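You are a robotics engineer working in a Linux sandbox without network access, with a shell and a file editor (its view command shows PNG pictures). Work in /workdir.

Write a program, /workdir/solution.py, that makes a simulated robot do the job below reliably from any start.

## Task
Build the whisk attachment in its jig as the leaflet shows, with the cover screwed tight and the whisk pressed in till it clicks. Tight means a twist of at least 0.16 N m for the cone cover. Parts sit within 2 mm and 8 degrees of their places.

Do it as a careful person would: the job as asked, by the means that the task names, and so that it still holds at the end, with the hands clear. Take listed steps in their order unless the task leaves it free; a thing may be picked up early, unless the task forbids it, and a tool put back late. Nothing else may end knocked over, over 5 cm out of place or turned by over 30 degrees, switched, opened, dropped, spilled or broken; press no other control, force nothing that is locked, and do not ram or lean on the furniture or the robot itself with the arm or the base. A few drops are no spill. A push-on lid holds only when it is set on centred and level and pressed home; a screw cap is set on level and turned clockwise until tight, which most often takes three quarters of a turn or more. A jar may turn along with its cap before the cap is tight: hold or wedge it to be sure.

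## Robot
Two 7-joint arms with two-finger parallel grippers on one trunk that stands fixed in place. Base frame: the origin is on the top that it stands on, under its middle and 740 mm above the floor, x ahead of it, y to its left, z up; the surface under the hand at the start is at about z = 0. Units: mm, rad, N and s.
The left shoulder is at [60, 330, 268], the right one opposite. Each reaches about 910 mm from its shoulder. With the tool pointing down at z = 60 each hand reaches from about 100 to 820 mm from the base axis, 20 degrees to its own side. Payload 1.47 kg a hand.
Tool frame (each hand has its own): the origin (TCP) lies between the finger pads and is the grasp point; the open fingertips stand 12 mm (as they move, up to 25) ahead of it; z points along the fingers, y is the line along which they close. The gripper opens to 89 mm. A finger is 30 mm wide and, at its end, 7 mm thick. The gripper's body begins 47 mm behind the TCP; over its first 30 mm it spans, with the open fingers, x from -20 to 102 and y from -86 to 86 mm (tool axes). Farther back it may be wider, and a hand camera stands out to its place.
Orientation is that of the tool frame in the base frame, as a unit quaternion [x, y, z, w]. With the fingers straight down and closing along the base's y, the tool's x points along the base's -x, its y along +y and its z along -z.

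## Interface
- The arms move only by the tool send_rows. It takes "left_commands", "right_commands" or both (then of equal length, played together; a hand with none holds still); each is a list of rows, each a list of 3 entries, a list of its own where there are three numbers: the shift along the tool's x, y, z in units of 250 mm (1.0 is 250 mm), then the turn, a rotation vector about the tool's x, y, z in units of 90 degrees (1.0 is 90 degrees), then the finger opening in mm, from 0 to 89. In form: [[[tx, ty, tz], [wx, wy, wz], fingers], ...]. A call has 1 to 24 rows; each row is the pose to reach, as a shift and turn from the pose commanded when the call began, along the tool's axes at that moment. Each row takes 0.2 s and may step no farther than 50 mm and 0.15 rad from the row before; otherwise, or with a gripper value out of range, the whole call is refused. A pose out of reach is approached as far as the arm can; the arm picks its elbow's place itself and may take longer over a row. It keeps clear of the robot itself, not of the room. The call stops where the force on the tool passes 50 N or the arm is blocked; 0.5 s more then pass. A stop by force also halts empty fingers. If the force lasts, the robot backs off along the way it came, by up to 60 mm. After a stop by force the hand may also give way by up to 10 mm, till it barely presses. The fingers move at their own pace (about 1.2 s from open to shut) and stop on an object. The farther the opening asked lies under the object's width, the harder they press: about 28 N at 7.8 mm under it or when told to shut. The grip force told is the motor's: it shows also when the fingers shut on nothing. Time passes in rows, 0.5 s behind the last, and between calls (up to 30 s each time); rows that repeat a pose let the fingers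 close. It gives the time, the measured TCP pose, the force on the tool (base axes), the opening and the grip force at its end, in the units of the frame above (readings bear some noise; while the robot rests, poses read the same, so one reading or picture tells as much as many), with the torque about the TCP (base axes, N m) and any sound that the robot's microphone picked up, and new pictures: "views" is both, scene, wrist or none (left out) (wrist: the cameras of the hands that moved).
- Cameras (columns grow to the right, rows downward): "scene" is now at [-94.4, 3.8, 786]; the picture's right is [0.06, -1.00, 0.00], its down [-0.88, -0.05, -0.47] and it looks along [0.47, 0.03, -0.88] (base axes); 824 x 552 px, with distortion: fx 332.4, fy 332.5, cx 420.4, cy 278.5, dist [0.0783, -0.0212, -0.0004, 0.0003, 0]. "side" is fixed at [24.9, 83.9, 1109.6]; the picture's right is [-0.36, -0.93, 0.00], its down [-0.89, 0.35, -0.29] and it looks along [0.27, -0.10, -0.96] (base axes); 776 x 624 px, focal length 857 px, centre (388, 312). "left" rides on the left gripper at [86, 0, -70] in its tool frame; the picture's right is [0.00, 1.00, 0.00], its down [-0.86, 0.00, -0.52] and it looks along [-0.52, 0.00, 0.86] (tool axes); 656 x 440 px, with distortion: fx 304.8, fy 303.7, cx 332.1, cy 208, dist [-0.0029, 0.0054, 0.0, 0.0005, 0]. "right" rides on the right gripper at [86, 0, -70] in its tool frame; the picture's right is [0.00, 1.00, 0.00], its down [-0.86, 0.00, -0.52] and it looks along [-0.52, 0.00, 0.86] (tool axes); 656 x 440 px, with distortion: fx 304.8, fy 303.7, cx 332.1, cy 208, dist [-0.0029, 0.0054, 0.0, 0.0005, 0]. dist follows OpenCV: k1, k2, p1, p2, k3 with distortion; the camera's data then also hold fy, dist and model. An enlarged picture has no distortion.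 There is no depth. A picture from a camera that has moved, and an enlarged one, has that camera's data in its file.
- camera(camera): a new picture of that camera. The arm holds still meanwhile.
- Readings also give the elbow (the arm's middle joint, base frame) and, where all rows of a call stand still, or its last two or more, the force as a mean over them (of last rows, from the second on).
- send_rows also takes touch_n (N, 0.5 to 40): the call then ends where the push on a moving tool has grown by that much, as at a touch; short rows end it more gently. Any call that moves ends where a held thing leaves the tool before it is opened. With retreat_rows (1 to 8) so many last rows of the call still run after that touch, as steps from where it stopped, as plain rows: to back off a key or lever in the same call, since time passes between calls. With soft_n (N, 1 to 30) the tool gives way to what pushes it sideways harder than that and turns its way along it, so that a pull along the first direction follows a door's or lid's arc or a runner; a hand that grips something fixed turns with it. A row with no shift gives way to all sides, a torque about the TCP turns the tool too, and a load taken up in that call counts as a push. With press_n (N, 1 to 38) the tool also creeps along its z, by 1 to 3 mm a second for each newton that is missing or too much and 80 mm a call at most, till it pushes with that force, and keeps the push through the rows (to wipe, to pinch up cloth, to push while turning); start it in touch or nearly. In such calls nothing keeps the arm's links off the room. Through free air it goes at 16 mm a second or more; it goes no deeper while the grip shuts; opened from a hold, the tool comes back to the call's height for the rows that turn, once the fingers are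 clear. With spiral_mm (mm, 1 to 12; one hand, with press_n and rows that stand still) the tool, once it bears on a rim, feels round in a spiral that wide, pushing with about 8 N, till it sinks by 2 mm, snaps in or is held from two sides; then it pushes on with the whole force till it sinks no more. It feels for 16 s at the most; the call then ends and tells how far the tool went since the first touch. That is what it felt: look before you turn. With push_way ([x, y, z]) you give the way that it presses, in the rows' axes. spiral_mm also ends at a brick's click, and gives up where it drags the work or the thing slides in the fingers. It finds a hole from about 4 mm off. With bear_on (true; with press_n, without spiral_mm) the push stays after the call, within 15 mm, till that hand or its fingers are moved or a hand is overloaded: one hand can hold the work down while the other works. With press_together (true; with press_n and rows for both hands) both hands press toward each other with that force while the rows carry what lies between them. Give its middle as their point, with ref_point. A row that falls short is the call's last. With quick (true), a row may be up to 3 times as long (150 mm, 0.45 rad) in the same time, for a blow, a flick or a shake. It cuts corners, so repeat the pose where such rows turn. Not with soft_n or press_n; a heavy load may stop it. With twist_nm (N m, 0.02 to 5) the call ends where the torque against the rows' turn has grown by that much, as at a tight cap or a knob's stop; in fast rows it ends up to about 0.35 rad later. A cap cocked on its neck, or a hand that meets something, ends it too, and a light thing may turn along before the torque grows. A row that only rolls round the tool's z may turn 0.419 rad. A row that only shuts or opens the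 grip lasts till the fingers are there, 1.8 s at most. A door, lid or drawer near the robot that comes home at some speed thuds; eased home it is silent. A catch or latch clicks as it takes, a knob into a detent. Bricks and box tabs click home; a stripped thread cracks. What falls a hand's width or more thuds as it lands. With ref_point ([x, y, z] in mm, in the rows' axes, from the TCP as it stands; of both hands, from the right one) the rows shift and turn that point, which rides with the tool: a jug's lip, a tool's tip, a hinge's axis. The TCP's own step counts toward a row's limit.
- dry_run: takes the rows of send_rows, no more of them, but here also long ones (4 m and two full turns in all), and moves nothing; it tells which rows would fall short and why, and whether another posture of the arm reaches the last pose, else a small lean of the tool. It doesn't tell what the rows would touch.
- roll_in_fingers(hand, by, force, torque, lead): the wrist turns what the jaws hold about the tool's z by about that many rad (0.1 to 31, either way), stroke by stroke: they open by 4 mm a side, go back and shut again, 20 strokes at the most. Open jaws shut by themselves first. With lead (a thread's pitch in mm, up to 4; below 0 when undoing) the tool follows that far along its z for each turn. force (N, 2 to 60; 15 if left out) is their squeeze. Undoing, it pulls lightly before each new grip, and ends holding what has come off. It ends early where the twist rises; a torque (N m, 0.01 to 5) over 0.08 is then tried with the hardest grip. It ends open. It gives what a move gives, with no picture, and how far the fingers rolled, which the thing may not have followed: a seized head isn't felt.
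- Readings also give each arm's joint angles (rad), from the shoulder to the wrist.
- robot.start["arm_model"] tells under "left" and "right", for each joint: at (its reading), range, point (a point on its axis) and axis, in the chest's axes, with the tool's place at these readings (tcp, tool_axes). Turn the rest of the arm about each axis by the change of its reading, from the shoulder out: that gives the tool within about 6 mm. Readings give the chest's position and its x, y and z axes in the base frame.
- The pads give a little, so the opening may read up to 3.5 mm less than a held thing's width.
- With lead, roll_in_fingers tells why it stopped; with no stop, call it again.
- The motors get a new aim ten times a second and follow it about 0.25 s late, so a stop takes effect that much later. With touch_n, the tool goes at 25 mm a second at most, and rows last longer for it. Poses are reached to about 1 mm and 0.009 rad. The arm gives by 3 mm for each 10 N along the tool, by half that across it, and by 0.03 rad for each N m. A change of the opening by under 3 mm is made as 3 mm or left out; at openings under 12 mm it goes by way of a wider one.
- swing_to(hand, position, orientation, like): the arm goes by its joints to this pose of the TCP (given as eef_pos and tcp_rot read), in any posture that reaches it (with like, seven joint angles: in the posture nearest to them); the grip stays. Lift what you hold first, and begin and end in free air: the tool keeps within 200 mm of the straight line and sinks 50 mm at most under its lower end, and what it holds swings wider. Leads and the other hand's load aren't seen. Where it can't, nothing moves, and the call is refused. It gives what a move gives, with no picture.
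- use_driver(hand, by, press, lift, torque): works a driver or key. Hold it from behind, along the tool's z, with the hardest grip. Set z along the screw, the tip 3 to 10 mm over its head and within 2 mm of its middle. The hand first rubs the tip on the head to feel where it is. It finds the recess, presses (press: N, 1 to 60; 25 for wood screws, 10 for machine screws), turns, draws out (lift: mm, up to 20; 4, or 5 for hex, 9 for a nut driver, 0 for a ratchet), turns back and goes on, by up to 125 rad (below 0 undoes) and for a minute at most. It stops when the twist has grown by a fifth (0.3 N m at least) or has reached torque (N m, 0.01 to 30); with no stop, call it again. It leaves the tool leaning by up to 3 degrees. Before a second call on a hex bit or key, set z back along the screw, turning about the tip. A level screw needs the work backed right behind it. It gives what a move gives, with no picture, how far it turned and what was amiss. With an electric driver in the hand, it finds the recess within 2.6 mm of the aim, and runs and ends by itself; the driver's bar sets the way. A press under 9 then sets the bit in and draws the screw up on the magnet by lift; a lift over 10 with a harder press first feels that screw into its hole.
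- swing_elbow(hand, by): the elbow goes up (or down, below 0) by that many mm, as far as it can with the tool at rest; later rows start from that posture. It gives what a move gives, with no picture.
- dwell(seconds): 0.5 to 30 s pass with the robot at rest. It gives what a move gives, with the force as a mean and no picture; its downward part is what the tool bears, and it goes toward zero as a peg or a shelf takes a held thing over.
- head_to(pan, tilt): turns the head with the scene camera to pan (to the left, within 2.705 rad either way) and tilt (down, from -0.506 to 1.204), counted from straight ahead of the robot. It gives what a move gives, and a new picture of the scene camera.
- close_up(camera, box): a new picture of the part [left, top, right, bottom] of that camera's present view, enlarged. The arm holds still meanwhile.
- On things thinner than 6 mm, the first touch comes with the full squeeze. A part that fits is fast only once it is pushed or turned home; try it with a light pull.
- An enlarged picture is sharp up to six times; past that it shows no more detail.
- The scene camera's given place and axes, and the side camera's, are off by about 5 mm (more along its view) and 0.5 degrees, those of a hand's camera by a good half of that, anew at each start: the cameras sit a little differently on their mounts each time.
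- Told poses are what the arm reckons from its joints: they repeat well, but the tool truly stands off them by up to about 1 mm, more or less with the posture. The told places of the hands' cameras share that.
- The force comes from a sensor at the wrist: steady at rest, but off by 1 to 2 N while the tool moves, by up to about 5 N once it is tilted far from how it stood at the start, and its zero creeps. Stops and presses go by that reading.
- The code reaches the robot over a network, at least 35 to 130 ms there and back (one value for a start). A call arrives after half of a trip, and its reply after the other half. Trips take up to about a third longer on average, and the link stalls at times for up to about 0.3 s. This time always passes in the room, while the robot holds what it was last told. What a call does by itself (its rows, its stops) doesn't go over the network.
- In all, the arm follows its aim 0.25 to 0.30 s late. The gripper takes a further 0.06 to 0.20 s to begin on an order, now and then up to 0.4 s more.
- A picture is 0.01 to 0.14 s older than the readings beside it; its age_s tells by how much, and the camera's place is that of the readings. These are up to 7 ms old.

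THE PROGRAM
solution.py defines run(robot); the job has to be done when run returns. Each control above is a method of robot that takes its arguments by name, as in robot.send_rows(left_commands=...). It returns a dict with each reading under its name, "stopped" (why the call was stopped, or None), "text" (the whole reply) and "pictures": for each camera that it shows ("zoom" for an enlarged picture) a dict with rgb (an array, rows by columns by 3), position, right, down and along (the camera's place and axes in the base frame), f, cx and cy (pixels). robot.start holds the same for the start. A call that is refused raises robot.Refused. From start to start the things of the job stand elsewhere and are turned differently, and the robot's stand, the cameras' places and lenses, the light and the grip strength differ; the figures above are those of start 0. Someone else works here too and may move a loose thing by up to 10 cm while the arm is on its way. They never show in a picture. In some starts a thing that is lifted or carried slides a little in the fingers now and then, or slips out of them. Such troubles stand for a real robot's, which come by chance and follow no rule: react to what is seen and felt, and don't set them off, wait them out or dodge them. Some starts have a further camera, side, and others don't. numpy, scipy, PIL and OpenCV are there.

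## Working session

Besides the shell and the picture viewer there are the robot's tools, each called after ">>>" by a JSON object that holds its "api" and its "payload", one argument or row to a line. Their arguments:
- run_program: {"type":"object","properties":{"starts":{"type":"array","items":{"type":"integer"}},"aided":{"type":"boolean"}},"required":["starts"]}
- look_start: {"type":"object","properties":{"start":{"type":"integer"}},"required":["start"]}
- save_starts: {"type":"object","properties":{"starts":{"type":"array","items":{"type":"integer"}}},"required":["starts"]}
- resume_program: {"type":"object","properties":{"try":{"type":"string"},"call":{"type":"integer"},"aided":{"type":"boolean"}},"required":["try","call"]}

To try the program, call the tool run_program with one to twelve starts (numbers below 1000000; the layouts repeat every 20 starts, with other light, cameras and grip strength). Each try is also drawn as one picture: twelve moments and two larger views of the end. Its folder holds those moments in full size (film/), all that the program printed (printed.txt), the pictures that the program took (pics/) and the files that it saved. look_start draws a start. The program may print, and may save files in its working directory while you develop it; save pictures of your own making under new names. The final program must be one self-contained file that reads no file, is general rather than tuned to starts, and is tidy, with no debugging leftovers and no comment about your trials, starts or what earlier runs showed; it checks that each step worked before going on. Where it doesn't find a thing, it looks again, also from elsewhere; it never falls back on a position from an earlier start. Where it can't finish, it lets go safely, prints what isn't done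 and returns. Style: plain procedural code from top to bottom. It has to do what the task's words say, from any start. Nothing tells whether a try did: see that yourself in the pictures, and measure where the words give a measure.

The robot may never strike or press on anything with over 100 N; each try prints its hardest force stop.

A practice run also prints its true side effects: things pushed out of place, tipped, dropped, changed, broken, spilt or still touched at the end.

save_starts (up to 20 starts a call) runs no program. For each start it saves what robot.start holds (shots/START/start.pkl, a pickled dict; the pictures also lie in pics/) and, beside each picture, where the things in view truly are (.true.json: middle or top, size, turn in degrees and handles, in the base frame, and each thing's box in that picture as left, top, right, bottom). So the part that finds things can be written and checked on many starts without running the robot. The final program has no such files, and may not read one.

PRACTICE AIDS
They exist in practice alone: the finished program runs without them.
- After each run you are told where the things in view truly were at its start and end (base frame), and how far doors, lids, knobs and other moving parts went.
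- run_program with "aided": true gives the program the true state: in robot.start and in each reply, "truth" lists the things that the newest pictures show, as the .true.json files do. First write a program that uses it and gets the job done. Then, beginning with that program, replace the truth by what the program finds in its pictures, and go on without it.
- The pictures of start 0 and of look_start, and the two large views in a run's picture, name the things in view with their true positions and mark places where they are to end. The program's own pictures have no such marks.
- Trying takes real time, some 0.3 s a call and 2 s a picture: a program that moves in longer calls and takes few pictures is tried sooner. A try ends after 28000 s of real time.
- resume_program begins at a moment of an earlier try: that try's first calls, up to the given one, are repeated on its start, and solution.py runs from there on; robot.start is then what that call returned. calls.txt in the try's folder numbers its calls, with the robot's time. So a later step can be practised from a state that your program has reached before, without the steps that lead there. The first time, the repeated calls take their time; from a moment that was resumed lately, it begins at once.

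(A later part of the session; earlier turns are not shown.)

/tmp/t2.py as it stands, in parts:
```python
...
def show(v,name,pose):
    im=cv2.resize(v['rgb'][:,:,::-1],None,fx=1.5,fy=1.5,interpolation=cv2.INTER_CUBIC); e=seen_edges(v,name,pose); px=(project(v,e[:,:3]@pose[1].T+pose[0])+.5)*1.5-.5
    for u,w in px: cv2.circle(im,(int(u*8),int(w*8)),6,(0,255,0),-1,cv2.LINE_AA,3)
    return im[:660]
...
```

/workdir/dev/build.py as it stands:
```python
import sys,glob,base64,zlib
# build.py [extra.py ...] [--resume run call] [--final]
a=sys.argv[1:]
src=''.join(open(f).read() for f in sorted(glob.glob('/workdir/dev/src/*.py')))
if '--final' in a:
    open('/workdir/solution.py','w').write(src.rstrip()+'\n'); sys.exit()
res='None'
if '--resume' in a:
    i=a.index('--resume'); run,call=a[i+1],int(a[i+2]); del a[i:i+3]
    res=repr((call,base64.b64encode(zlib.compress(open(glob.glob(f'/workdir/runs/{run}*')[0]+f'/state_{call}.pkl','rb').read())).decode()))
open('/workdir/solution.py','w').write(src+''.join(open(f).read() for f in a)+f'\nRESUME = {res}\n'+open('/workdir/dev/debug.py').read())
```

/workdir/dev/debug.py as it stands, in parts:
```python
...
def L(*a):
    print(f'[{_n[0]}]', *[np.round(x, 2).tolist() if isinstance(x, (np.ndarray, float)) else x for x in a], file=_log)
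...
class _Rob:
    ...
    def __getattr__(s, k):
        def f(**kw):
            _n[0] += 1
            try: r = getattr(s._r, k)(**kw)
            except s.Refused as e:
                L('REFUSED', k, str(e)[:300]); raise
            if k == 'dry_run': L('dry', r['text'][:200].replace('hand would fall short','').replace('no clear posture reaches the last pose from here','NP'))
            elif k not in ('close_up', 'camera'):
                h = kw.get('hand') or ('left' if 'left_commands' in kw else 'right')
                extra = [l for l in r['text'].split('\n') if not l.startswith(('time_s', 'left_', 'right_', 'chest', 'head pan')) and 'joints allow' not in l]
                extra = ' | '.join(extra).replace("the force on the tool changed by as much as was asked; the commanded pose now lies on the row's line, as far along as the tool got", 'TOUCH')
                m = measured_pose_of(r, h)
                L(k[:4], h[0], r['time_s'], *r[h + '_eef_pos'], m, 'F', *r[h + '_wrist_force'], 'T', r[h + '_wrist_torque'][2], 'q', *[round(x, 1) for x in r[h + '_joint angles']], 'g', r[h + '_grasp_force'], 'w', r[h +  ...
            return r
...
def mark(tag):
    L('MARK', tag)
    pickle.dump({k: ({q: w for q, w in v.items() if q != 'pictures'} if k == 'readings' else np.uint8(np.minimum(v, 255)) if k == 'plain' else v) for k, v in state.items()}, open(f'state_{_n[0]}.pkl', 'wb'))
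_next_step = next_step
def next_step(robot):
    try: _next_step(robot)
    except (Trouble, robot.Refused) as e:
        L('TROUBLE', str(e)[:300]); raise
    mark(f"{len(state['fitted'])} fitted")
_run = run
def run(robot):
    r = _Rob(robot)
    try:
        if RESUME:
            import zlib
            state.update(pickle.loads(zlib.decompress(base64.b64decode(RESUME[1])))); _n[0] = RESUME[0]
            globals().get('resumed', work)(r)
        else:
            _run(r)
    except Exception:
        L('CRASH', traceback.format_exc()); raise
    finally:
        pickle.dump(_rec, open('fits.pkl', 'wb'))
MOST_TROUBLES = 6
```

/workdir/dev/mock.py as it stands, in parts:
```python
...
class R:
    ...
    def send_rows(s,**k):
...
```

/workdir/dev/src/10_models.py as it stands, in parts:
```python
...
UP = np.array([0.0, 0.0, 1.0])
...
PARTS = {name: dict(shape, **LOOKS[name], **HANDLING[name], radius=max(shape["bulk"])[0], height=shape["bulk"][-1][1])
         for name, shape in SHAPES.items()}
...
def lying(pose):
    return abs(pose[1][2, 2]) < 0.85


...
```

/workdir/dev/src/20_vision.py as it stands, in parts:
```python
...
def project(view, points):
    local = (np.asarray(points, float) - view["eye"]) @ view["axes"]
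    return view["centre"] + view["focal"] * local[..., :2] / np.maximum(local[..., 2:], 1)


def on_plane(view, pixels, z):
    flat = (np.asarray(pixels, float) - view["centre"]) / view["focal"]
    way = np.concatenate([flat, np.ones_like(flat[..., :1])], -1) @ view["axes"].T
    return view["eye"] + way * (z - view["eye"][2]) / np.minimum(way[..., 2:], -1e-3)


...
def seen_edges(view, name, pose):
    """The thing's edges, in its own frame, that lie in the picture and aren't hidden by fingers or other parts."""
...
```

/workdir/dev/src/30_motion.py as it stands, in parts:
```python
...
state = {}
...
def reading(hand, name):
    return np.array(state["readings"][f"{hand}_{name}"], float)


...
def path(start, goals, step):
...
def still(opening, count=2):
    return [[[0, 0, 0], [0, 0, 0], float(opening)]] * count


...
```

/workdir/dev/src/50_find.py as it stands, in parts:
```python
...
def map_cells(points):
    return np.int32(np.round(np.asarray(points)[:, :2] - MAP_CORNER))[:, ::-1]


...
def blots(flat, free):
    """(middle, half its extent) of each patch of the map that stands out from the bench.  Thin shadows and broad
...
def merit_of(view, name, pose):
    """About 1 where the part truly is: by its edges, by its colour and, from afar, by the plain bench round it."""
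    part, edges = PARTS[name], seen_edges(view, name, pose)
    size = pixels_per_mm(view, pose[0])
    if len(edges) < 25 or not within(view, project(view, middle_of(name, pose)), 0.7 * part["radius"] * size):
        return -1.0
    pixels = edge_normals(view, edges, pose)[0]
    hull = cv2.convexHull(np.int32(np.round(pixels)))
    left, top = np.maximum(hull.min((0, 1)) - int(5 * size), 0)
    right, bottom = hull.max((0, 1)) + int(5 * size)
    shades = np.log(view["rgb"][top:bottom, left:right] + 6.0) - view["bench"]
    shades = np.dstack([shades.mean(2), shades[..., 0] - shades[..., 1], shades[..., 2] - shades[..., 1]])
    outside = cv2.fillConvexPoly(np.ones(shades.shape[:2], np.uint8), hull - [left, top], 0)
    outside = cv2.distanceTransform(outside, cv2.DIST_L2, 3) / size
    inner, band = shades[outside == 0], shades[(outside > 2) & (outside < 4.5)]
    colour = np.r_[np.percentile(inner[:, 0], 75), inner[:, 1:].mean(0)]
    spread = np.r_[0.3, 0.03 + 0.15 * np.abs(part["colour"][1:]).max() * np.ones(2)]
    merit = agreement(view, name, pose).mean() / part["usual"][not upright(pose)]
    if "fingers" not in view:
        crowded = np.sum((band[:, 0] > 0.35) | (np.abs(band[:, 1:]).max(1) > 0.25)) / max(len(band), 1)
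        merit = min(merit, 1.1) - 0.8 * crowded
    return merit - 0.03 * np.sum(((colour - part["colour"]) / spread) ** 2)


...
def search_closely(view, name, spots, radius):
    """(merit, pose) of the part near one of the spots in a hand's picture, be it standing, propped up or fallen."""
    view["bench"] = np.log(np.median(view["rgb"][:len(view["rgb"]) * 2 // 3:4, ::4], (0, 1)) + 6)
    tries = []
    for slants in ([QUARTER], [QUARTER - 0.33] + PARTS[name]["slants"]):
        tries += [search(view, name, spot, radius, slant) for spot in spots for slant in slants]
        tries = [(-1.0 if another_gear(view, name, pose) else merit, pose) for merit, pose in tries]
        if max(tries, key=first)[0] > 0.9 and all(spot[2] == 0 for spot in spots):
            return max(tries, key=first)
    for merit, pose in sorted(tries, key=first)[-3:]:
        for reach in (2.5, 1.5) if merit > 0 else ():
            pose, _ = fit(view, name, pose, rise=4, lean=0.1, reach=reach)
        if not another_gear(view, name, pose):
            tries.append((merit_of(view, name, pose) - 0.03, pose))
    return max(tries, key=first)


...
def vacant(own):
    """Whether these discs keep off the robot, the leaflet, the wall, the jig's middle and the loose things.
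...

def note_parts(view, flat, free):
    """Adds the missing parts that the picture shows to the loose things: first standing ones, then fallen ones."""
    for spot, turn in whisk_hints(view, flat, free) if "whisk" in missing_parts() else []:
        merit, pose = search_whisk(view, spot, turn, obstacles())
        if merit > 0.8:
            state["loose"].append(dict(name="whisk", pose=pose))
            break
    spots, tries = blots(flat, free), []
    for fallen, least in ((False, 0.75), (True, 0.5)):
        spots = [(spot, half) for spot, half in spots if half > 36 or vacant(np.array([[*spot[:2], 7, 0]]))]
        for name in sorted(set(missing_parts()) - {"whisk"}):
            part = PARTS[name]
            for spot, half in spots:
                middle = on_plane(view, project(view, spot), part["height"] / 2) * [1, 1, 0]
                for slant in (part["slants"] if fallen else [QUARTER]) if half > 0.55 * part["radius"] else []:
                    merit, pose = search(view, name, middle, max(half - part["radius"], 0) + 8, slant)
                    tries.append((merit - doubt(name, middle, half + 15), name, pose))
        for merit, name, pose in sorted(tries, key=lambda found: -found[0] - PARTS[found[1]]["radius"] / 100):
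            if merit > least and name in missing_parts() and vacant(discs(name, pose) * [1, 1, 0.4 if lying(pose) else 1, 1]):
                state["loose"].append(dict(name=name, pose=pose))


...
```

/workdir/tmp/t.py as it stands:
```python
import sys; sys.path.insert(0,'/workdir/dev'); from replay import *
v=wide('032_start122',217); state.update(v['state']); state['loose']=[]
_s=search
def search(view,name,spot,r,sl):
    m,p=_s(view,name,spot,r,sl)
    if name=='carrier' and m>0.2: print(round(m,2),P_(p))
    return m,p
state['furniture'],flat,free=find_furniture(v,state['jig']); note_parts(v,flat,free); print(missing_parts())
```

```bash
cd /workdir && export OMP_NUM_THREADS=1 && cat > tmp/e.py <<'E'
import sys; sys.path.insert(0,'/workdir/dev'); from ed import *
ed('50_find.py','''    return merit - 0.03 * np.sum(((colour - part["colour"]) / spread) ** 2)
''','''    usual = np.array(part["colour"])
    if lying(pose):
        usual[1:] *= np.clip(colour[1:] @ usual[1:] / (usual[1:] @ usual[1:]), 0.35, 1.5)
    return merit - 0.03 * np.sum(((colour - usual) / spread) ** 2)
''','''    spots, tries = blots(flat, free), []
    for fallen, least in ((False, 0.75), (True, 0.5)):
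        spots = [(spot, half) for spot, half in spots if half > 36 or vacant(np.array([[*spot[:2], 7, 0]]))]
''','''    tries = []
    for fallen, least in ((False, 0.75), (True, 0.5)):
        spots = [(spot, half) for spot, half in blots(flat, unclaimed(view, free))
                 if half > 36 or vacant(np.array([[*spot[:2], 5, 0]]))]
''','''def note_parts(''','''def unclaimed(view, free):
    """The free part of the map without the places where the known loose things show."""
    free = free.copy()
    for thing in state["loose"]:
        (position, rotation), edges = thing["pose"], seen_edges(view, thing["name"], thing["pose"])
        edges = edges[edges[:, 2] < 55]
        if len(edges):
            hull = cv2.convexHull(map_cells(on_plane(view, project(view, edges[:, :3] @ rotation.T + position), 3)))
            cv2.drawContours(cv2.fillConvexPoly(free, hull, 0), [hull], -1, 0, 5)
    return free


def note_parts(''')
E
python tmp/e.py && python tmp/t.py && cat > dev/drops.py <<'E'

# ======== dev only: drops parts on purpose to exercise the recovery
_D = dict(rng=None, plan={}, gone=0.0, was=None)
def _inject(r, kw):
    hand = 'left' if 'left_commands' in kw else 'right'; rows = kw[hand + '_commands']; held = state[hand]['held']
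    if _D['rng'] is None:
        _D['rng'] = np.random.default_rng(int(abs(np.sum(r.start['pictures']['scene']['rgb'].astype(int)))) + DROP_SEED)
        _D['plan'] = {n: _D['rng'].uniform(*DROP_RANGE) for n in PARTS if _D['rng'].random() < DROP_P.get(n, DROP_P['*'])}
        L('PLAN', {k: round(v) for k, v in _D['plan'].items()})
    if not held: _D['gone'] = 0.0; return None
    if held['name'] not in _D['plan'] or 'press_n' in kw: return None
    pts = np.array([[0, 0, 0]] + [row[0] for row in rows]) * 250
    run = _D['gone'] + np.linalg.norm(np.diff(pts, axis=0), axis=1).cumsum()
    _D['gone'] = run[-1]
    if run[-1] < _D['plan'][held['name']]: return None
    k = int(np.argmax(run >= _D['plan'].pop(held['name'])))
    k = max(k - 1, 0)
    wide = min(float(reading(hand, 'width')) + 7, 89)
    new = rows[:k] + [[a, b, wide] for a, b, _ in (rows + rows[-1:] * 3)[k:min(k + 3, 24)]]
    r.send_rows(**{hand + '_commands': new}); _n[0] += 1
    out = r.send_rows(**{hand + '_commands': still(state[hand]['opening'])})
    L('DROPPED', held['name'], 'row', k, 'of', len(rows), out[hand + '_eef_pos'], 'w', out[hand + '_width'], out.get('heard'))
    if held['name'] != 'seal' and out[hand + '_width'] < 1.5: out['stopped'] = 'the held thing left the tool'
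    return out
DROP_SEED, DROP_RANGE, DROP_P = 0, (55, 150), {'*': 0.45, 'sun pinion': 0.7}
E
python - <<'E'
s=open('/workdir/dev/debug.py').read()
s=s.replace("            try: r = getattr(s._r, k)(**kw)\n","            try: r = (k == 'send_rows' and '_inject' in globals() and _inject(s._r, kw)) or getattr(s._r, k)(**kw)\n")
s=s.replace("""        L('TROUBLE', str(e)[:300]); raise
""","""        L('TROUBLE', str(e)[:300]); mark('trouble'); _stuck.append(len(state['fitted']))
        if 'nowhere' in str(e) or _stuck[-5:] == _stuck[-1:] * 5: raise _GiveUp()
        raise
""").replace("_next_step = next_step\n","_next_step = next_step; _stuck = []\nclass _GiveUp(Exception): pass\n")
s=s.replace("    except Exception:\n        L('CRASH'","    except _GiveUp: print('GAVE UP')\n    except Exception:\n        L('CRASH'").replace("MOST_TROUBLES = 6\n","MOST_TROUBLES = 30\n")
open('/workdir/dev/debug.py','w').write(s)
E
(python dev/t_scene.py 21 22 26 30 31 34 35 38 39 40 > tmp/a.txt & python dev/t_scene.py 45 57 23 24 27 28 29 32 33 36; wait; cat tmp/a.txt); python dev/build.py --final; python dev/mock.py 7 & python dev/mock.py 14; wait
```

```text
[]
23 12 s bad [] miss [] furn 769
24 12 s bad [] miss [] furn 769
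27 12 s bad [] miss [] furn 769
28 13 s bad [('carrier', [252.0, 403.0, -0.0], 0)] miss [] furn 769
29 15 s bad [] miss [] furn 769
32 14 s bad [] miss [] furn 769
33 13 s bad [] miss [] furn 769
36 10 s bad [] miss [] furn 769
45 14 s bad [] miss [] furn 769
57 15 s bad [('bearing', [374.0, -27.0, 11.0], 90)] miss [] furn 769
21 12 s bad [] miss [] furn 769
22 12 s bad [] miss [] furn 769
26 16 s bad [] miss [] furn 769
30 11 s bad [] miss [] furn 769
31 12 s bad [] miss [] furn 769
34 21 s bad [('carrier', [82.0, 47.0, 18.0], 90), ('planet', [412.0, -99.0, 8.0], 90)] miss [] furn 769
35 11 s bad [] miss [] furn 769
38 12 s bad [] miss [] furn 769
39 12 s bad [] miss [] furn 769
40 12 s bad [] miss [] furn 769
    cup right [184.7, 244.79, 37.64, 0.34, 0.0] (15.2, 52.5) gap 56.3 room 16
    carrier right [81.69, 60.17, 29.89, -1.58, -0.45] (4, 36.7) gap 21.2 room 29
    put carrier right [166.82, 122.86, 39.78, -3.45, 0.0]
    carrier right [140.55, 131.12, 29.89, -0.3, -0.45] (4, 36.7) gap 45.1 room 33
    put carrier right [333.17, -361.35, 24.12, -1.73, 1.12]
    whisk right [385.12, -8.11, 32.23, -1.3, 0.0] (122, 43) gap 16.1 room 263
    put whisk right [287.92, 228.9, 37.3, -0.68, -0.0]
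    planet right [406.53, -81.4, 28.54, -1.28, -0.15] (5, 15) gap 2.7 room 245
    put planet right [382.57, -366.19, 23.66, -1.72, 1.2]
    bearing left [107.78, -187.49, 27.16, 0.3, 0.0] (2, 22) gap 99.0 room 15
Done: the cover is tight and the whisk has clicked in.
    sun pinion right [89.14, -239.59, 41.24, 1.26, 1.2] (20, 15) gap 99.0 room 7
    put sun pinion right [224.74, -111.56, 41.21, -0.67, 1.2]
    bearing right [185.27, -282.64, 30.42, -2.78, -0.4] (2, 22) gap 41.4 room 35
    put bearing right [284.69, -174.45, 30.4, -1.05, -0.4]
Done: the cover is tight and the whisk has clicked in.
```

```bash
cd /workdir && python dev/build.py dev/drops.py && python -m py_compile solution.py
```

```text
(no output)
```

>>> {"api": "run_program", "payload": {
  "starts": [140,141,142,144,145,147,150,151,154,155,156,158]
}}

```text
start 140: the program ran to its end; ended at 777 s after 423 calls; force stops 0; side effects: none; picture: runs/034_start140/film.png
truly, at the start (base frame, mm): gearbox cup middle [160.0, -28.0, 12.0], turned -45.0 degrees; wide bush middle [462.0, 75.0, 4.0], turned -163.0 degrees; sun pinion middle [327.0, -234.0, 15.0], turned -82.0 degrees; planet carrier middle [359.0, 106.0, 11.0], turned -119.0 degrees; planet gear middle [468.0, -50.0, 5.0], turned -40.0 degrees; planet gear middle [296.0, -136.0, 5.0], turned 113.0 degrees; planet gear middle [281.0, 22.0, 5.0], turned 93.0 degrees; ring gear middle [319.0, 199.0, 9.0], turned -178.0 degrees; output spindle middle [414.0, -417.0, 20.0], turned -125.0 degrees; spacer middle [372.0, -224.0, 4.0], turned 25.0 degrees; spindle bearing middle [235.0, -124.0, 4.0], turned -3.0 degrees; cone cover middle [225.0, 302.0, 26.0], turned -8.0 degrees; splash seal middle [335.0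, 258.0, 4.0], turned -2.0 degrees; balloon whisk middle [540.0, -338.0, 16.0], turned 64.0 degrees; whisk holder middle [450.0, -250.0, 8.0], turned -90.0 degrees; leaflet middle [626.0, -1.0, 133.0], turned -92.0 degrees
truly, at the end (base frame, mm): gearbox cup middle [380.0, -50.0, 20.0], turned -91.0 degrees; wide bush middle [380.0, -50.0, 28.0], turned -162.0 degrees; sun pinion middle [380.0, -50.0, 32.0], turned -91.0 degrees; planet carrier middle [380.0, -50.0, 40.0], turned -121.0 degrees; planet gear middle [369.0, -56.0, 42.0], turned 89.0 degrees; planet gear middle [380.0, -37.0, 42.0], turned 89.0 degrees; planet gear middle [391.0, -57.0, 42.0], turned 91.0 degrees; ring gear middle [380.0, -50.0, 38.0], turned 179.0 degrees; output spindle middle [380.0, -50.0, 67.0], turned -120.0 degrees; spacer middle [380.0, -50.0, 59.0], turned 25.0 degrees; spindle bearing middle [380.0, -50.0, 67.0], turned 2.0 degrees; cone cover middle [380.0, -50.0, 50.0], turned 4.0 degrees; splash seal middle [380.0, -50.0, 80.0], turned 4.0 degrees; balloon whisk middle [380.0, -50.0, 154.0], turned -72.0 degrees; whisk holder middle [450.0, -250.0, 8.0], turned -90.0 degrees
Looking again: the sun pinion slipped out of the fingers
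Looking again: the carrier slipped out of the fingers
Looking again: the planet slipped out of the fingers
Looking again: the ring gear slipped out of the fingers
Looking again: the spindle slipped out of the fingers
Looking again: the cover slipped out of the fingers
Done: the cover is tight and the whisk has clicked in.

start 141: the program ran to its end; ended at 974 s after 529 calls; force stops 0; side effects: none; picture: runs/034_start141/film.png
truly, at the start (base frame, mm): gearbox cup middle [362.0, 392.0, 12.0], turned 92.0 degrees; wide bush middle [269.0, 265.0, 4.0], turned 97.0 degrees; sun pinion middle [277.0, -167.0, 15.0], turned -82.0 degrees; planet carrier middle [450.0, 150.0, 11.0], turned 101.0 degrees; planet gear middle [277.0, 204.0, 5.0], turned -96.0 degrees; planet gear middle [286.0, 149.0, 5.0], turned -78.0 degrees; planet gear middle [327.0, 172.0, 5.0], turned -171.0 degrees; ring gear middle [474.0, 73.0, 9.0], turned 127.0 degrees; output spindle middle [146.0, 172.0, 20.0], turned 132.0 degrees; spacer middle [292.0, -28.0, 4.0], turned 6.0 degrees; spindle bearing middle [287.0, 52.0, 4.0], turned -168.0 degrees; cone cover middle [341.0, 226.0, 26.0], turned 2.0 degrees; splash seal middle [185.0, -17.0, 4.0], turned -27.0 degrees; balloon whisk middle [459.0, -19.0, 15.0], turned 106.0 degrees; leaflet middle [624.0, 70.0, 133.0], turned -90.0 degrees; whisk holder middle [450.0, -150.0, 8.0], turned -90.0 degrees
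truly, at the end (base frame, mm): gearbox cup middle [380.0, 50.0, 20.0], turned 89.0 degrees; wide bush middle [380.0, 50.0, 28.0], turned 105.0 degrees; sun pinion middle [381.0, 50.0, 32.0], turned -72.0 degrees; planet carrier middle [381.0, 50.0, 40.0], turned 111.0 degrees; planet gear middle [368.0, 45.0, 42.0], turned -65.0 degrees; planet gear middle [391.0, 42.0, 42.0], turned -98.0 degrees; planet gear middle [383.0, 64.0, 42.0], turned -113.0 degrees; ring gear middle [380.0, 50.0, 38.0], turned 122.0 degrees; output spindle middle [381.0, 50.0, 67.0], turned 111.0 degrees; spacer middle [381.0, 50.0, 59.0], turned -5.0 degrees; spindle bearing middle [381.0, 50.0, 67.0], turned -172.0 degrees; cone cover middle [380.0, 50.0, 50.0], turned 18.0 degrees; splash seal middle [380.0, 49.0, 87.0], turned -23.0 degrees; balloon whisk middle [300.0, -127.0, 15.0], turned 114.0 degrees; leaflet middle [624.0, 70.0, 133.0], turned -90.0 degrees; whisk holder middle [450.0, -150.0, 8.0], turned -90.0 degrees
Looking again: the cup slipped out of the fingers
Looking again: the sun pinion slipped out of the fingers
Looking again: the carrier slipped out of the fingers
Looking again: the planet slipped out of the fingers
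Looking again: the spindle slipped out of the fingers
Looking again: the spacer slipped out of the fingers
Looking again: the cover slipped out of the fingers
Looking again: the seal isn't to be seen in the fingers
Looking again: the seal isn't in its place
Looking again: the seal isn't where it was seen
Looking again: the seal isn't where it was seen
GAVE UP

start 142: the program ran to its end; ended at 833 s after 480 calls; force stops 0; side effects: none; picture: runs/034_start142/film.png
truly, at the start (base frame, mm): gearbox cup middle [198.0, 217.0, 12.0], turned -90.0 degrees; wide bush middle [186.0, 54.0, 4.0], turned 87.0 degrees; sun pinion middle [272.0, 46.0, 15.0], turned -145.0 degrees; planet carrier middle [451.0, 190.0, 11.0], turned 77.0 degrees; planet gear middle [460.0, 117.0, 5.0], turned -28.0 degrees; planet gear middle [473.0, -49.0, 5.0], turned -128.0 degrees; planet gear middle [279.0, -63.0, 5.0], turned 38.0 degrees; ring gear middle [296.0, 257.0, 9.0], turned -164.0 degrees; output spindle middle [217.0, -174.0, 20.0], turned 88.0 degrees; spacer middle [459.0, 81.0, 4.0], turned 24.0 degrees; spindle bearing middle [362.0, -97.0, 4.0], turned 165.0 degrees; cone cover middle [355.0, 355.0, 26.0], turned 147.0 degrees; splash seal middle [125.0, 242.0, 4.0], turned 154.0 degrees; balloon whisk middle [339.0, -204.0, 15.0], turned 165.0 degrees; leaflet middle [632.0, 13.0, 133.0], turned -90.0 degrees; whisk holder middle [450.0, -200.0, 8.0], turned -90.0 degrees
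truly, at the end (base frame, mm): gearbox cup middle [380.0, 0.0, 20.0], turned -91.0 degrees; wide bush middle [380.0, 0.0, 28.0], turned 90.0 degrees; sun pinion middle [380.0, 0.0, 32.0], turned -58.0 degrees; planet carrier middle [380.0, 0.0, 40.0], turned 69.0 degrees; planet gear middle [383.0, -13.0, 42.0], turned -44.0 degrees; planet gear middle [391.0, 9.0, 42.0], turned -109.0 degrees; planet gear middle [368.0, 5.0, 42.0], turned -16.0 degrees; ring gear middle [381.0, 0.0, 38.0], turned -178.0 degrees; output spindle middle [381.0, 0.0, 67.0], turned 69.0 degrees; spacer middle [381.0, 0.0, 59.0], turned -144.0 degrees; spindle bearing middle [381.0, 0.0, 67.0], turned 132.0 degrees; cone cover middle [380.0, 0.0, 50.0], turned -158.0 degrees; splash seal middle [381.0, 0.0, 80.0], turned 112.0 degrees; balloon whisk middle [381.0, 0.0, 154.0], turned -91.0 degrees; whisk holder middle [450.0, -200.0, 8.0], turned -90.0 degrees
Looking again: the cup slipped out of the fingers
Looking again: the bush slipped out of the fingers
Looking again: the sun pinion slipped out of the fingers
Looking again: the spacer slipped out of the fingers
Looking again: the cover slid in the fingers
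Looking again: the cover slid in the fingers
Looking again: the cover slid in the fingers
Looking again: the seal isn't where it was seen
Done: the cover is tight and the whisk has clicked in.

start 144: the program ran to its end; ended at 715 s after 238 calls; force stops 0; side effects: none; picture: runs/034_start144/film.png
truly, at the start (base frame, mm): gearbox cup middle [347.0, 148.0, 12.0], turned 20.0 degrees; wide bush middle [79.0, -54.0, 4.0], turned 122.0 degrees; sun pinion middle [486.0, 22.0, 15.0], turned 110.0 degrees; planet carrier middle [189.0, 107.0, 11.0], turned 114.0 degrees; planet gear middle [460.0, 90.0, 5.0], turned -77.0 degrees; planet gear middle [481.0, -45.0, 5.0], turned -23.0 degrees; planet gear middle [240.0, 78.0, 5.0], turned 87.0 degrees; ring gear middle [347.0, 235.0, 9.0], turned 40.0 degrees; output spindle middle [508.0, -326.0, 20.0], turned -31.0 degrees; spacer middle [184.0, -185.0, 4.0], turned 111.0 degrees; spindle bearing middle [560.0, -259.0, 4.0], turned -54.0 degrees; cone cover middle [244.0, 341.0, 26.0], turned -173.0 degrees; splash seal middle [269.0, 22.0, 4.0], turned -100.0 degrees; balloon whisk middle [405.0, -142.0, 15.0], turned 137.0 degrees; whisk holder middle [431.0, -222.0, 8.0], turned -88.0 degrees; leaflet middle [624.0, 20.0, 133.0], turned -90.0 degrees
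truly, at the end (base frame, mm): gearbox cup middle [380.0, 0.0, 20.0], turned 90.0 degrees; wide bush middle [380.0, -1.0, 28.0], turned -75.0 degrees; sun pinion middle [380.0, -1.0, 32.0], turned 103.0 degrees; planet carrier middle [262.0, 76.0, 17.0], turned 77.0 degrees; planet gear middle [460.0, 90.0, 5.0], turned -77.0 degrees; planet gear middle [481.0, -45.0, 5.0], turned -23.0 degrees; planet gear middle [240.0, 78.0, 5.0], turned 87.0 degrees; ring gear middle [347.0, 235.0, 9.0], turned 40.0 degrees; output spindle middle [508.0, -326.0, 20.0], turned -31.0 degrees; spacer middle [184.0, -185.0, 4.0], turned 111.0 degrees; spindle bearing middle [560.0, -259.0, 4.0], turned -54.0 degrees; cone cover middle [244.0, 341.0, 26.0], turned -173.0 degrees; splash seal middle [269.0, 22.0, 4.0], turned -100.0 degrees; balloon whisk middle [405.0, -142.0, 15.0], turned 137.0 degrees; leaflet middle [624.0, 20.0, 133.0], turned -90.0 degrees; whisk holder middle [431.0, -222.0, 8.0], turned -88.0 degrees
Looking again: the cup isn't where it was seen
Looking again: the bush slipped out of the fingers
Looking again: the carrier slipped out of the fingers
Looking again: the carrier isn't where it was seen
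Looking again: the carrier isn't where it was seen
Looking again: the carrier isn't where it was seen
GAVE UP

start 145: the program ran to its end; ended at 416 s after 197 calls; force stops 0; side effects: wg holder is still touched; picture: runs/034_start145/film.png
truly, at the start (base frame, mm): gearbox cup middle [149.0, 31.0, 12.0], turned 2.0 degrees; wide bush middle [229.0, 178.0, 4.0], turned -176.0 degrees; sun pinion middle [334.0, -347.0, 15.0], turned 149.0 degrees; planet carrier middle [151.0, -128.0, 11.0], turned 30.0 degrees; planet gear middle [437.0, -343.0, 5.0], turned -62.0 degrees; planet gear middle [518.0, -266.0, 5.0], turned -175.0 degrees; planet gear middle [452.0, -375.0, 5.0], turned 90.0 degrees; ring gear middle [252.0, -14.0, 9.0], turned 172.0 degrees; output spindle middle [637.0, -396.0, 20.0], turned -33.0 degrees; spacer middle [255.0, -323.0, 4.0], turned 112.0 degrees; spindle bearing middle [338.0, -255.0, 4.0], turned -112.0 degrees; cone cover middle [232.0, -162.0, 26.0], turned 126.0 degrees; splash seal middle [304.0, 20.0, 4.0], turned 31.0 degrees; balloon whisk middle [342.0, -483.0, 15.0], turned -177.0 degrees; leaflet middle [555.0, 39.0, 133.0], turned -41.0 degrees; whisk holder middle [601.0, -247.0, 8.0], turned -45.0 degrees
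truly, at the end (base frame, mm): gearbox cup middle [410.0, -156.0, 20.0], turned -44.0 degrees; wide bush middle [410.0, -156.0, 28.0], turned -176.0 degrees; sun pinion middle [410.0, -156.0, 32.0], turned 144.0 degrees; planet carrier middle [411.0, -156.0, 40.0], turned 26.0 degrees; planet gear middle [437.0, -343.0, 5.0], turned -62.0 degrees; planet gear middle [506.0, -217.0, 7.0], turned 131.0 degrees; planet gear middle [452.0, -375.0, 5.0], turned 90.0 degrees; ring gear middle [252.0, -14.0, 9.0], turned 172.0 degrees; output spindle middle [637.0, -396.0, 20.0], turned -33.0 degrees; spacer middle [255.0, -323.0, 4.0], turned 112.0 degrees; spindle bearing middle [338.0, -255.0, 4.0], turned -112.0 degrees; cone cover middle [232.0, -162.0, 26.0], turned 126.0 degrees; splash seal middle [304.0, 20.0, 4.0], turned 31.0 degrees; balloon whisk middle [342.0, -483.0, 15.0], turned -177.0 degrees; whisk holder middle [601.0, -247.0, 8.0], turned -45.0 degrees; leaflet middle [553.0, 40.0, 133.0], turned -42.0 degrees
Looking again: the cup isn't where it was seen
Looking again: the planet slipped out of the fingers
Looking again: the fingers met something on the way to the planet
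Looking again: the fingers met something on the way to the planet
Looking again: the fingers met something on the way to the planet
GAVE UP

start 147: the program ran to its end; ended at 292 s after 151 calls; force stops 0; side effects: none; picture: runs/034_start147/film.png
truly, at the start (base frame, mm): gearbox cup middle [144.0, 9.0, 12.0], turned -132.0 degrees; wide bush middle [345.0, 181.0, 4.0], turned 10.0 degrees; sun pinion middle [81.0, -252.0, 15.0], turned -54.0 degrees; planet carrier middle [352.0, 411.0, 11.0], turned 175.0 degrees; planet gear middle [223.0, -229.0, 5.0], turned 69.0 degrees; planet gear middle [264.0, -214.0, 5.0], turned -78.0 degrees; planet gear middle [416.0, -76.0, 5.0], turned -66.0 degrees; ring gear middle [407.0, 124.0, 9.0], turned -4.0 degrees; output spindle middle [214.0, 114.0, 20.0], turned 85.0 degrees; spacer middle [233.0, -161.0, 4.0], turned -36.0 degrees; spindle bearing middle [181.0, -277.0, 4.0], turned -35.0 degrees; cone cover middle [297.0, 278.0, 26.0], turned 100.0 degrees; splash seal middle [235.0, -25.0, 4.0], turned -90.0 degrees; balloon whisk middle [343.0, -307.0, 15.0], turned 20.0 degrees; whisk holder middle [400.0, -200.0, 8.0], turned -90.0 degrees; leaflet middle [574.0, 20.0, 133.0], turned -90.0 degrees
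truly, at the end (base frame, mm): gearbox cup middle [330.0, 0.0, 20.0], turned -90.0 degrees; wide bush middle [330.0, 0.0, 28.0], turned 10.0 degrees; sun pinion middle [81.0, -252.0, 15.0], turned -54.0 degrees; planet carrier middle [352.0, 411.0, 11.0], turned 175.0 degrees; planet gear middle [223.0, -229.0, 5.0], turned 69.0 degrees; planet gear middle [264.0, -214.0, 5.0], turned -78.0 degrees; planet gear middle [416.0, -76.0, 5.0], turned -66.0 degrees; ring gear middle [407.0, 124.0, 9.0], turned -4.0 degrees; output spindle middle [214.0, 114.0, 20.0], turned 85.0 degrees; spacer middle [233.0, -161.0, 4.0], turned -36.0 degrees; spindle bearing middle [181.0, -277.0, 4.0], turned -35.0 degrees; cone cover middle [297.0, 278.0, 26.0], turned 100.0 degrees; splash seal middle [235.0, -25.0, 4.0], turned -90.0 degrees; balloon whisk middle [343.0, -307.0, 15.0], turned 20.0 degrees; leaflet middle [574.0, 20.0, 133.0], turned -90.0 degrees; whisk holder middle [400.0, -200.0, 8.0], turned -90.0 degrees
Looking again: the arm didn't get to its place
Looking again: no hand reaches the sun pinion
Looking again: no hand reaches the sun pinion
Looking again: no hand reaches the sun pinion
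GAVE UP

start 150: the program ran to its end; ended at 830 s after 379 calls; force stops 0; side effects: none; picture: runs/034_start150/film.png
truly, at the start (base frame, mm): gearbox cup middle [399.0, 214.0, 12.0], turned -34.0 degrees; wide bush middle [442.0, 142.0, 4.0], turned 47.0 degrees; sun pinion middle [273.0, -71.0, 15.0], turned 57.0 degrees; planet carrier middle [207.0, -86.0, 11.0], turned 55.0 degrees; planet gear middle [384.0, -241.0, 5.0], turned -5.0 degrees; planet gear middle [332.0, 108.0, 5.0], turned -155.0 degrees; planet gear middle [481.0, 52.0, 5.0], turned -88.0 degrees; ring gear middle [169.0, -3.0, 9.0], turned -115.0 degrees; output spindle middle [213.0, 217.0, 20.0], turned 97.0 degrees; spacer middle [229.0, 107.0, 4.0], turned 29.0 degrees; spindle bearing middle [359.0, -331.0, 4.0], turned 94.0 degrees; cone cover middle [294.0, 189.0, 26.0], turned 48.0 degrees; splash seal middle [351.0, 355.0, 4.0], turned 8.0 degrees; balloon whisk middle [399.0, -85.0, 15.0], turned -103.0 degrees; leaflet middle [615.0, 9.0, 133.0], turned -90.0 degrees; whisk holder middle [450.0, -200.0, 8.0], turned -90.0 degrees
truly, at the end (base frame, mm): gearbox cup middle [380.0, 1.0, 20.0], turned -90.0 degrees; wide bush middle [380.0, 1.0, 28.0], turned 12.0 degrees; sun pinion middle [380.0, 1.0, 32.0], turned 50.0 degrees; planet carrier middle [380.0, 1.0, 40.0], turned 60.0 degrees; planet gear middle [380.0, -12.0, 42.0], turned -26.0 degrees; planet gear middle [391.0, 7.0, 42.0], turned -123.0 degrees; planet gear middle [369.0, 7.0, 42.0], turned -28.0 degrees; ring gear middle [380.0, 1.0, 38.0], turned -112.0 degrees; output spindle middle [245.0, 167.0, 27.0], turned 83.0 degrees; spacer middle [229.0, 107.0, 4.0],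 turned 29.0 degrees; spindle bearing middle [359.0, -331.0, 4.0], turned 94.0 degrees; cone cover middle [296.0, 189.0, 26.0], turned 49.0 degrees; splash seal middle [351.0, 355.0, 4.0], turned 8.0 degrees; balloon whisk middle [232.0, -19.0, 15.0], turned 27.0 degrees; whisk holder middle [450.0, -200.0, 8.0], turned -90.0 degrees; leaflet middle [615.0, 9.0, 133.0], turned -90.0 degrees
Looking again: the bush slipped out of the fingers
Looking again: the planet slipped out of the fingers
Looking again: the sun pinion slipped out of the fingers
Looking again: the ring gear slipped out of the fingers
Looking again: the spindle slipped out of the fingers
Looking again: no hand reaches the spindle
Looking again: no hand reaches the spindle
Looking again: no hand reaches the spindle
GAVE UP

start 151: the program ran to its end; ended at 931 s after 496 calls; force stops 0; side effects: none; picture: runs/034_start151/film.png
truly, at the start (base frame, mm): gearbox cup middle [273.0, 295.0, 12.0], turned -11.0 degrees; wide bush middle [374.0, 271.0, 4.0], turned -61.0 degrees; sun pinion middle [119.0, -210.0, 15.0], turned 61.0 degrees; planet carrier middle [316.0, 75.0, 11.0], turned 154.0 degrees; planet gear middle [460.0, -35.0, 5.0], turned 164.0 degrees; planet gear middle [231.0, -87.0, 5.0], turned -111.0 degrees; planet gear middle [480.0, -76.0, 5.0], turned 100.0 degrees; ring gear middle [269.0, -12.0, 9.0], turned 99.0 degrees; output spindle middle [353.0, -191.0, 20.0], turned -15.0 degrees; spacer middle [405.0, -144.0, 4.0], turned 74.0 degrees; spindle bearing middle [454.0, -152.0, 4.0], turned 176.0 degrees; cone cover middle [483.0, 291.0, 26.0], turned -123.0 degrees; splash seal middle [345.0, 130.0, 4.0], turned -150.0 degrees; balloon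 whisk middle [223.0, -182.0, 16.0], turned -158.0 degrees; leaflet middle [631.0, -42.0, 133.0], turned -91.0 degrees; whisk holder middle [450.0, -250.0, 8.0], turned -90.0 degrees
truly, at the end (base frame, mm): gearbox cup middle [380.0, -50.0, 20.0], turned 91.0 degrees; wide bush middle [380.0, -50.0, 28.0], turned -29.0 degrees; sun pinion middle [380.0, -50.0, 32.0], turned 42.0 degrees; planet carrier middle [380.0, -50.0, 40.0], turned 154.0 degrees; planet gear middle [393.0, -49.0, 42.0], turned -101.0 degrees; planet gear middle [374.0, -62.0, 42.0], turned -98.0 degrees; planet gear middle [372.0, -39.0, 42.0], turned 130.0 degrees; ring gear middle [380.0, -50.0, 38.0], turned 101.0 degrees; output spindle middle [379.0, -50.0, 67.0], turned 34.0 degrees; spacer middle [380.0, -50.0, 59.0], turned 50.0 degrees; spindle bearing middle [380.0, -50.0, 67.0], turned -129.0 degrees; cone cover middle [380.0, -50.0, 50.0], turned -90.0 degrees; splash seal middle [379.0, -50.0, 80.0], turned -148.0 degrees; balloon whisk middle [379.0, -50.0, 154.0], turned 94.0 degrees; whisk holder middle [450.0, -250.0, 8.0], turned -90.0 degrees
Looking again: the cup slipped out of the fingers
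Looking again: the bush slipped out of the fingers
Looking again: the sun pinion slipped out of the fingers
Looking again: the sun pinion isn't where it was seen
Looking again: the planet slipped out of the fingers
Looking again: the planet slipped out of the fingers
Looking again: the spindle slipped out of the fingers
Looking again: the cover slid in the fingers
Looking again: the cover slid in the fingers
Looking again: the cover slipped out of the fingers
Done: the cover is tight and the whisk has clicked in.

start 154: the program ran to its end; ended at 805 s after 451 calls; force stops 0; side effects: none; picture: runs/034_start154/film.png
truly, at the start (base frame, mm): gearbox cup middle [177.0, 250.0, 12.0], turned 146.0 degrees; wide bush middle [181.0, 58.0, 4.0], turned 45.0 degrees; sun pinion middle [128.0, -9.0, 15.0], turned -111.0 degrees; planet carrier middle [81.0, 36.0, 11.0], turned -174.0 degrees; planet gear middle [389.0, 21.0, 5.0], turned -18.0 degrees; planet gear middle [159.0, -194.0, 5.0], turned -16.0 degrees; planet gear middle [196.0, -138.0, 5.0], turned -69.0 degrees; ring gear middle [244.0, 337.0, 9.0], turned 73.0 degrees; output spindle middle [243.0, 118.0, 20.0], turned 85.0 degrees; spacer middle [134.0, 51.0, 4.0], turned 23.0 degrees; spindle bearing middle [100.0, -183.0, 4.0], turned 157.0 degrees; cone cover middle [368.0, 287.0, 26.0], turned 89.0 degrees; splash seal middle [352.0, 103.0, 4.0], turned 125.0 degrees; balloon whisk middle [389.0, -48.0, 15.0], turned -2.0 degrees; leaflet middle [527.0, 32.0, 133.0], turned -91.0 degrees; whisk holder middle [350.0, -200.0, 8.0], turned -90.0 degrees
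truly, at the end (base frame, mm): gearbox cup middle [280.0, 0.0, 20.0], turned 89.0 degrees; wide bush middle [280.0, 0.0, 28.0], turned 29.0 degrees; sun pinion middle [280.0, -1.0, 32.0], turned -60.0 degrees; planet carrier middle [280.0, -1.0, 40.0], turned 20.0 degrees; planet gear middle [276.0, 12.0, 42.0], turned -48.0 degrees; planet gear middle [272.0, -11.0, 42.0], turned 41.0 degrees; planet gear middle [293.0, -3.0, 42.0], turned -106.0 degrees; ring gear middle [280.0, -1.0, 38.0], turned 108.0 degrees; output spindle middle [280.0, -1.0, 67.0], turned 19.0 degrees; spacer middle [281.0, -1.0, 59.0], turned -27.0 degrees; spindle bearing middle [280.0, -1.0, 67.0], turned -178.0 degrees; cone cover middle [280.0, 0.0, 50.0], turned 89.0 degrees; splash seal middle [280.0, -1.0, 80.0], turned 121.0 degrees; balloon whisk middle [280.0, -1.0, 154.0], turned 54.0 degrees; whisk holder middle [353.0, -200.0, 8.0], turned -94.0 degrees
Looking again: the sun pinion slipped out of the fingers
Looking again: the planet isn't where it was seen
Looking again: the fingers met something on the way to the planet
Done: the cover is tight and the whisk has clicked in.

start 155: the program ran to its end; ended at 530 s after 223 calls; force stops 0; side effects: none; picture: runs/034_start155/film.png
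truly, at the start (base frame, mm): gearbox cup middle [351.0, 101.0, 12.0], turned 154.0 degrees; wide bush middle [145.0, 89.0, 4.0], turned -46.0 degrees; sun pinion middle [271.0, -238.0, 15.0], turned 42.0 degrees; planet carrier middle [200.0, 250.0, 11.0], turned 133.0 degrees; planet gear middle [301.0, -139.0, 5.0], turned 143.0 degrees; planet gear middle [471.0, -60.0, 5.0], turned -102.0 degrees; planet gear middle [346.0, -167.0, 5.0], turned 151.0 degrees; ring gear middle [222.0, -60.0, 9.0], turned 168.0 degrees; output spindle middle [379.0, -334.0, 20.0], turned 61.0 degrees; spacer middle [277.0, 17.0, 4.0], turned -161.0 degrees; spindle bearing middle [263.0, -353.0, 4.0], turned -143.0 degrees; cone cover middle [336.0, 288.0, 26.0], turned -143.0 degrees; splash seal middle [331.0, 206.0, 4.0], turned -157.0 degrees; balloon whisk middle [480.0, -424.0, 15.0], turned 44.0 degrees; leaflet middle [623.0, -76.0, 133.0], turned -87.0 degrees; whisk holder middle [450.0, -250.0, 8.0], turned -90.0 degrees
truly, at the end (base frame, mm): gearbox cup middle [380.0, -50.0, 20.0], turned 90.0 degrees; wide bush middle [380.0, -50.0, 28.0], turned -57.0 degrees; sun pinion middle [340.0, -138.0, 8.0], turned -57.0 degrees; planet carrier middle [200.0, 250.0, 11.0], turned 133.0 degrees; planet gear middle [260.0, -125.0, 5.0], turned 111.0 degrees; planet gear middle [471.0, -60.0, 5.0], turned -102.0 degrees; planet gear middle [336.0, -176.0, 5.0], turned 99.0 degrees; ring gear middle [222.0, -60.0, 9.0], turned 168.0 degrees; output spindle middle [379.0, -334.0, 20.0], turned 61.0 degrees; spacer middle [277.0, 17.0, 4.0], turned -161.0 degrees; spindle bearing middle [263.0, -353.0, 4.0], turned -143.0 degrees; cone cover middle [336.0, 288.0,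 26.0], turned -143.0 degrees; splash seal middle [331.0, 206.0, 4.0], turned -157.0 degrees; balloon whisk middle [312.0, 119.0, 15.0], turned -112.0 degrees; whisk holder middle [450.0, -250.0, 8.0], turned -90.0 degrees; leaflet middle [623.0, -76.0, 133.0], turned -87.0 degrees
Looking again: the sun pinion slipped out of the fingers
Looking again: no hand reaches the sun pinion
Looking again: the sun pinion isn't where it was seen
Looking again: no hand reaches the sun pinion
GAVE UP

start 156: the program ran to its end; ended at 1035 s after 546 calls; force stops 0; side effects: none; picture: runs/034_start156/film.png
truly, at the start (base frame, mm): gearbox cup middle [265.0, -36.0, 12.0], turned 15.0 degrees; wide bush middle [96.0, 48.0, 4.0], turned 72.0 degrees; sun pinion middle [475.0, -211.0, 15.0], turned 65.0 degrees; planet carrier middle [299.0, 303.0, 11.0], turned 46.0 degrees; planet gear middle [173.0, 252.0, 5.0], turned -61.0 degrees; planet gear middle [356.0, -45.0, 5.0], turned -104.0 degrees; planet gear middle [420.0, -265.0, 5.0], turned -93.0 degrees; ring gear middle [271.0, 474.0, 9.0], turned -54.0 degrees; output spindle middle [164.0, 88.0, 20.0], turned -16.0 degrees; spacer middle [242.0, 55.0, 4.0], turned -122.0 degrees; spindle bearing middle [227.0, -311.0, 4.0], turned 111.0 degrees; cone cover middle [249.0, 230.0, 26.0], turned 2.0 degrees; splash seal middle [379.0, 150.0, 4.0], turned -144.0 degrees; balloon whisk middle [267.0, -201.0, 16.0], turned -156.0 degrees; whisk holder middle [400.0, -150.0, 8.0], turned -90.0 degrees; leaflet middle [566.0, 77.0, 133.0], turned -90.0 degrees
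truly, at the end (base frame, mm): gearbox cup middle [330.0, 50.0, 20.0], turned -91.0 degrees; wide bush middle [330.0, 51.0, 28.0], turned -91.0 degrees; sun pinion middle [331.0, 51.0, 32.0], turned 55.0 degrees; planet carrier middle [331.0, 51.0, 40.0], turned 44.0 degrees; planet gear middle [321.0, 60.0, 42.0], turned -91.0 degrees; planet gear middle [343.0, 54.0, 42.0], turned -53.0 degrees; planet gear middle [327.0, 38.0, 42.0], turned -118.0 degrees; ring gear middle [330.0, 51.0, 38.0], turned -72.0 degrees; output spindle middle [331.0, 50.0, 67.0], turned 44.0 degrees; spacer middle [331.0, 50.0, 59.0], turned -128.0 degrees; spindle bearing middle [331.0, 50.0, 67.0], turned 89.0 degrees; cone cover middle [330.0, 50.0, 50.0], turned 12.0 degrees; splash seal middle [329.0, 49.0, 87.0], turned -122.0 degrees; balloon whisk middle [158.0, -157.0, 15.0], turned 78.0 degrees; whisk holder middle [400.0, -150.0, 8.0], turned -90.0 degrees; leaflet middle [566.0, 77.0, 133.0], turned -90.0 degrees
Looking again: the sun pinion slipped out of the fingers
Looking again: the planet slipped out of the fingers
Looking again: the ring gear slipped out of the fingers
Looking again: the spindle slipped out of the fingers
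Looking again: the bearing slipped out of the fingers
Looking again: the cover slipped out of the fingers
Looking again: the seal isn't in its place
Looking again: no hand reaches the seal
Looking again: no hand reaches the seal
Looking again: no hand reaches the seal
GAVE UP

start 158: the program ran to its end; ended at 654 s after 371 calls; force stops 0; side effects: none; picture: runs/034_start158/film.png
truly, at the start (base frame, mm): gearbox cup middle [436.0, 118.0, 12.0], turned -160.0 degrees; wide bush middle [340.0, -185.0, 4.0], turned 43.0 degrees; sun pinion middle [456.0, -92.0, 15.0], turned -46.0 degrees; planet carrier middle [346.0, 117.0, 11.0], turned 64.0 degrees; planet gear middle [201.0, 77.0, 5.0], turned -55.0 degrees; planet gear middle [265.0, 22.0, 5.0], turned 112.0 degrees; planet gear middle [376.0, -123.0, 5.0], turned 91.0 degrees; ring gear middle [320.0, 397.0, 9.0], turned 143.0 degrees; output spindle middle [276.0, -100.0, 20.0], turned 86.0 degrees; spacer middle [230.0, -47.0, 4.0], turned -106.0 degrees; spindle bearing middle [490.0, -10.0, 4.0], turned -85.0 degrees; cone cover middle [298.0, 235.0, 26.0], turned -150.0 degrees; splash seal middle [282.0, 61.0, 4.0], turned 25.0 degrees; balloon whisk middle [265.0, -365.0, 15.0], turned -106.0 degrees; whisk holder middle [450.0, -200.0, 8.0], turned -90.0 degrees; leaflet middle [628.0, 17.0, 133.0], turned -89.0 degrees
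truly, at the end (base frame, mm): gearbox cup middle [380.0, 0.0, 20.0], turned -89.0 degrees; wide bush middle [380.0, 0.0, 28.0], turned 38.0 degrees; sun pinion middle [380.0, -1.0, 32.0], turned -52.0 degrees; planet carrier middle [381.0, 0.0, 40.0], turned 60.0 degrees; planet gear middle [381.0, -14.0, 42.0], turned -37.0 degrees; planet gear middle [392.0, 6.0, 42.0], turned 170.0 degrees; planet gear middle [369.0, 6.0, 42.0], turned 139.0 degrees; ring gear middle [380.0, 0.0, 38.0], turned 137.0 degrees; output spindle middle [381.0, -1.0, 67.0], turned 60.0 degrees; spacer middle [381.0, -1.0, 59.0], turned -100.0 degrees; spindle bearing middle [380.0, -1.0, 67.0], turned -69.0 degrees; cone cover middle [380.0, 0.0, 50.0], turned -140.0 degrees; splash seal middle [381.0, 0.0, 80.0], turned 40.0 degrees; balloon whisk middle [381.0, -1.0, 154.0], turned -92.0 degrees; whisk holder middle [450.0, -200.0, 8.0], turned -90.0 degrees
Looking again: the spindle slipped out of the fingers
Looking again: the spacer slipped out of the fingers
Looking again: the bearing slipped out of the fingers
Looking again: the whisk slipped out of the fingers
Done: the cover is tight and the whisk has clicked in.
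```

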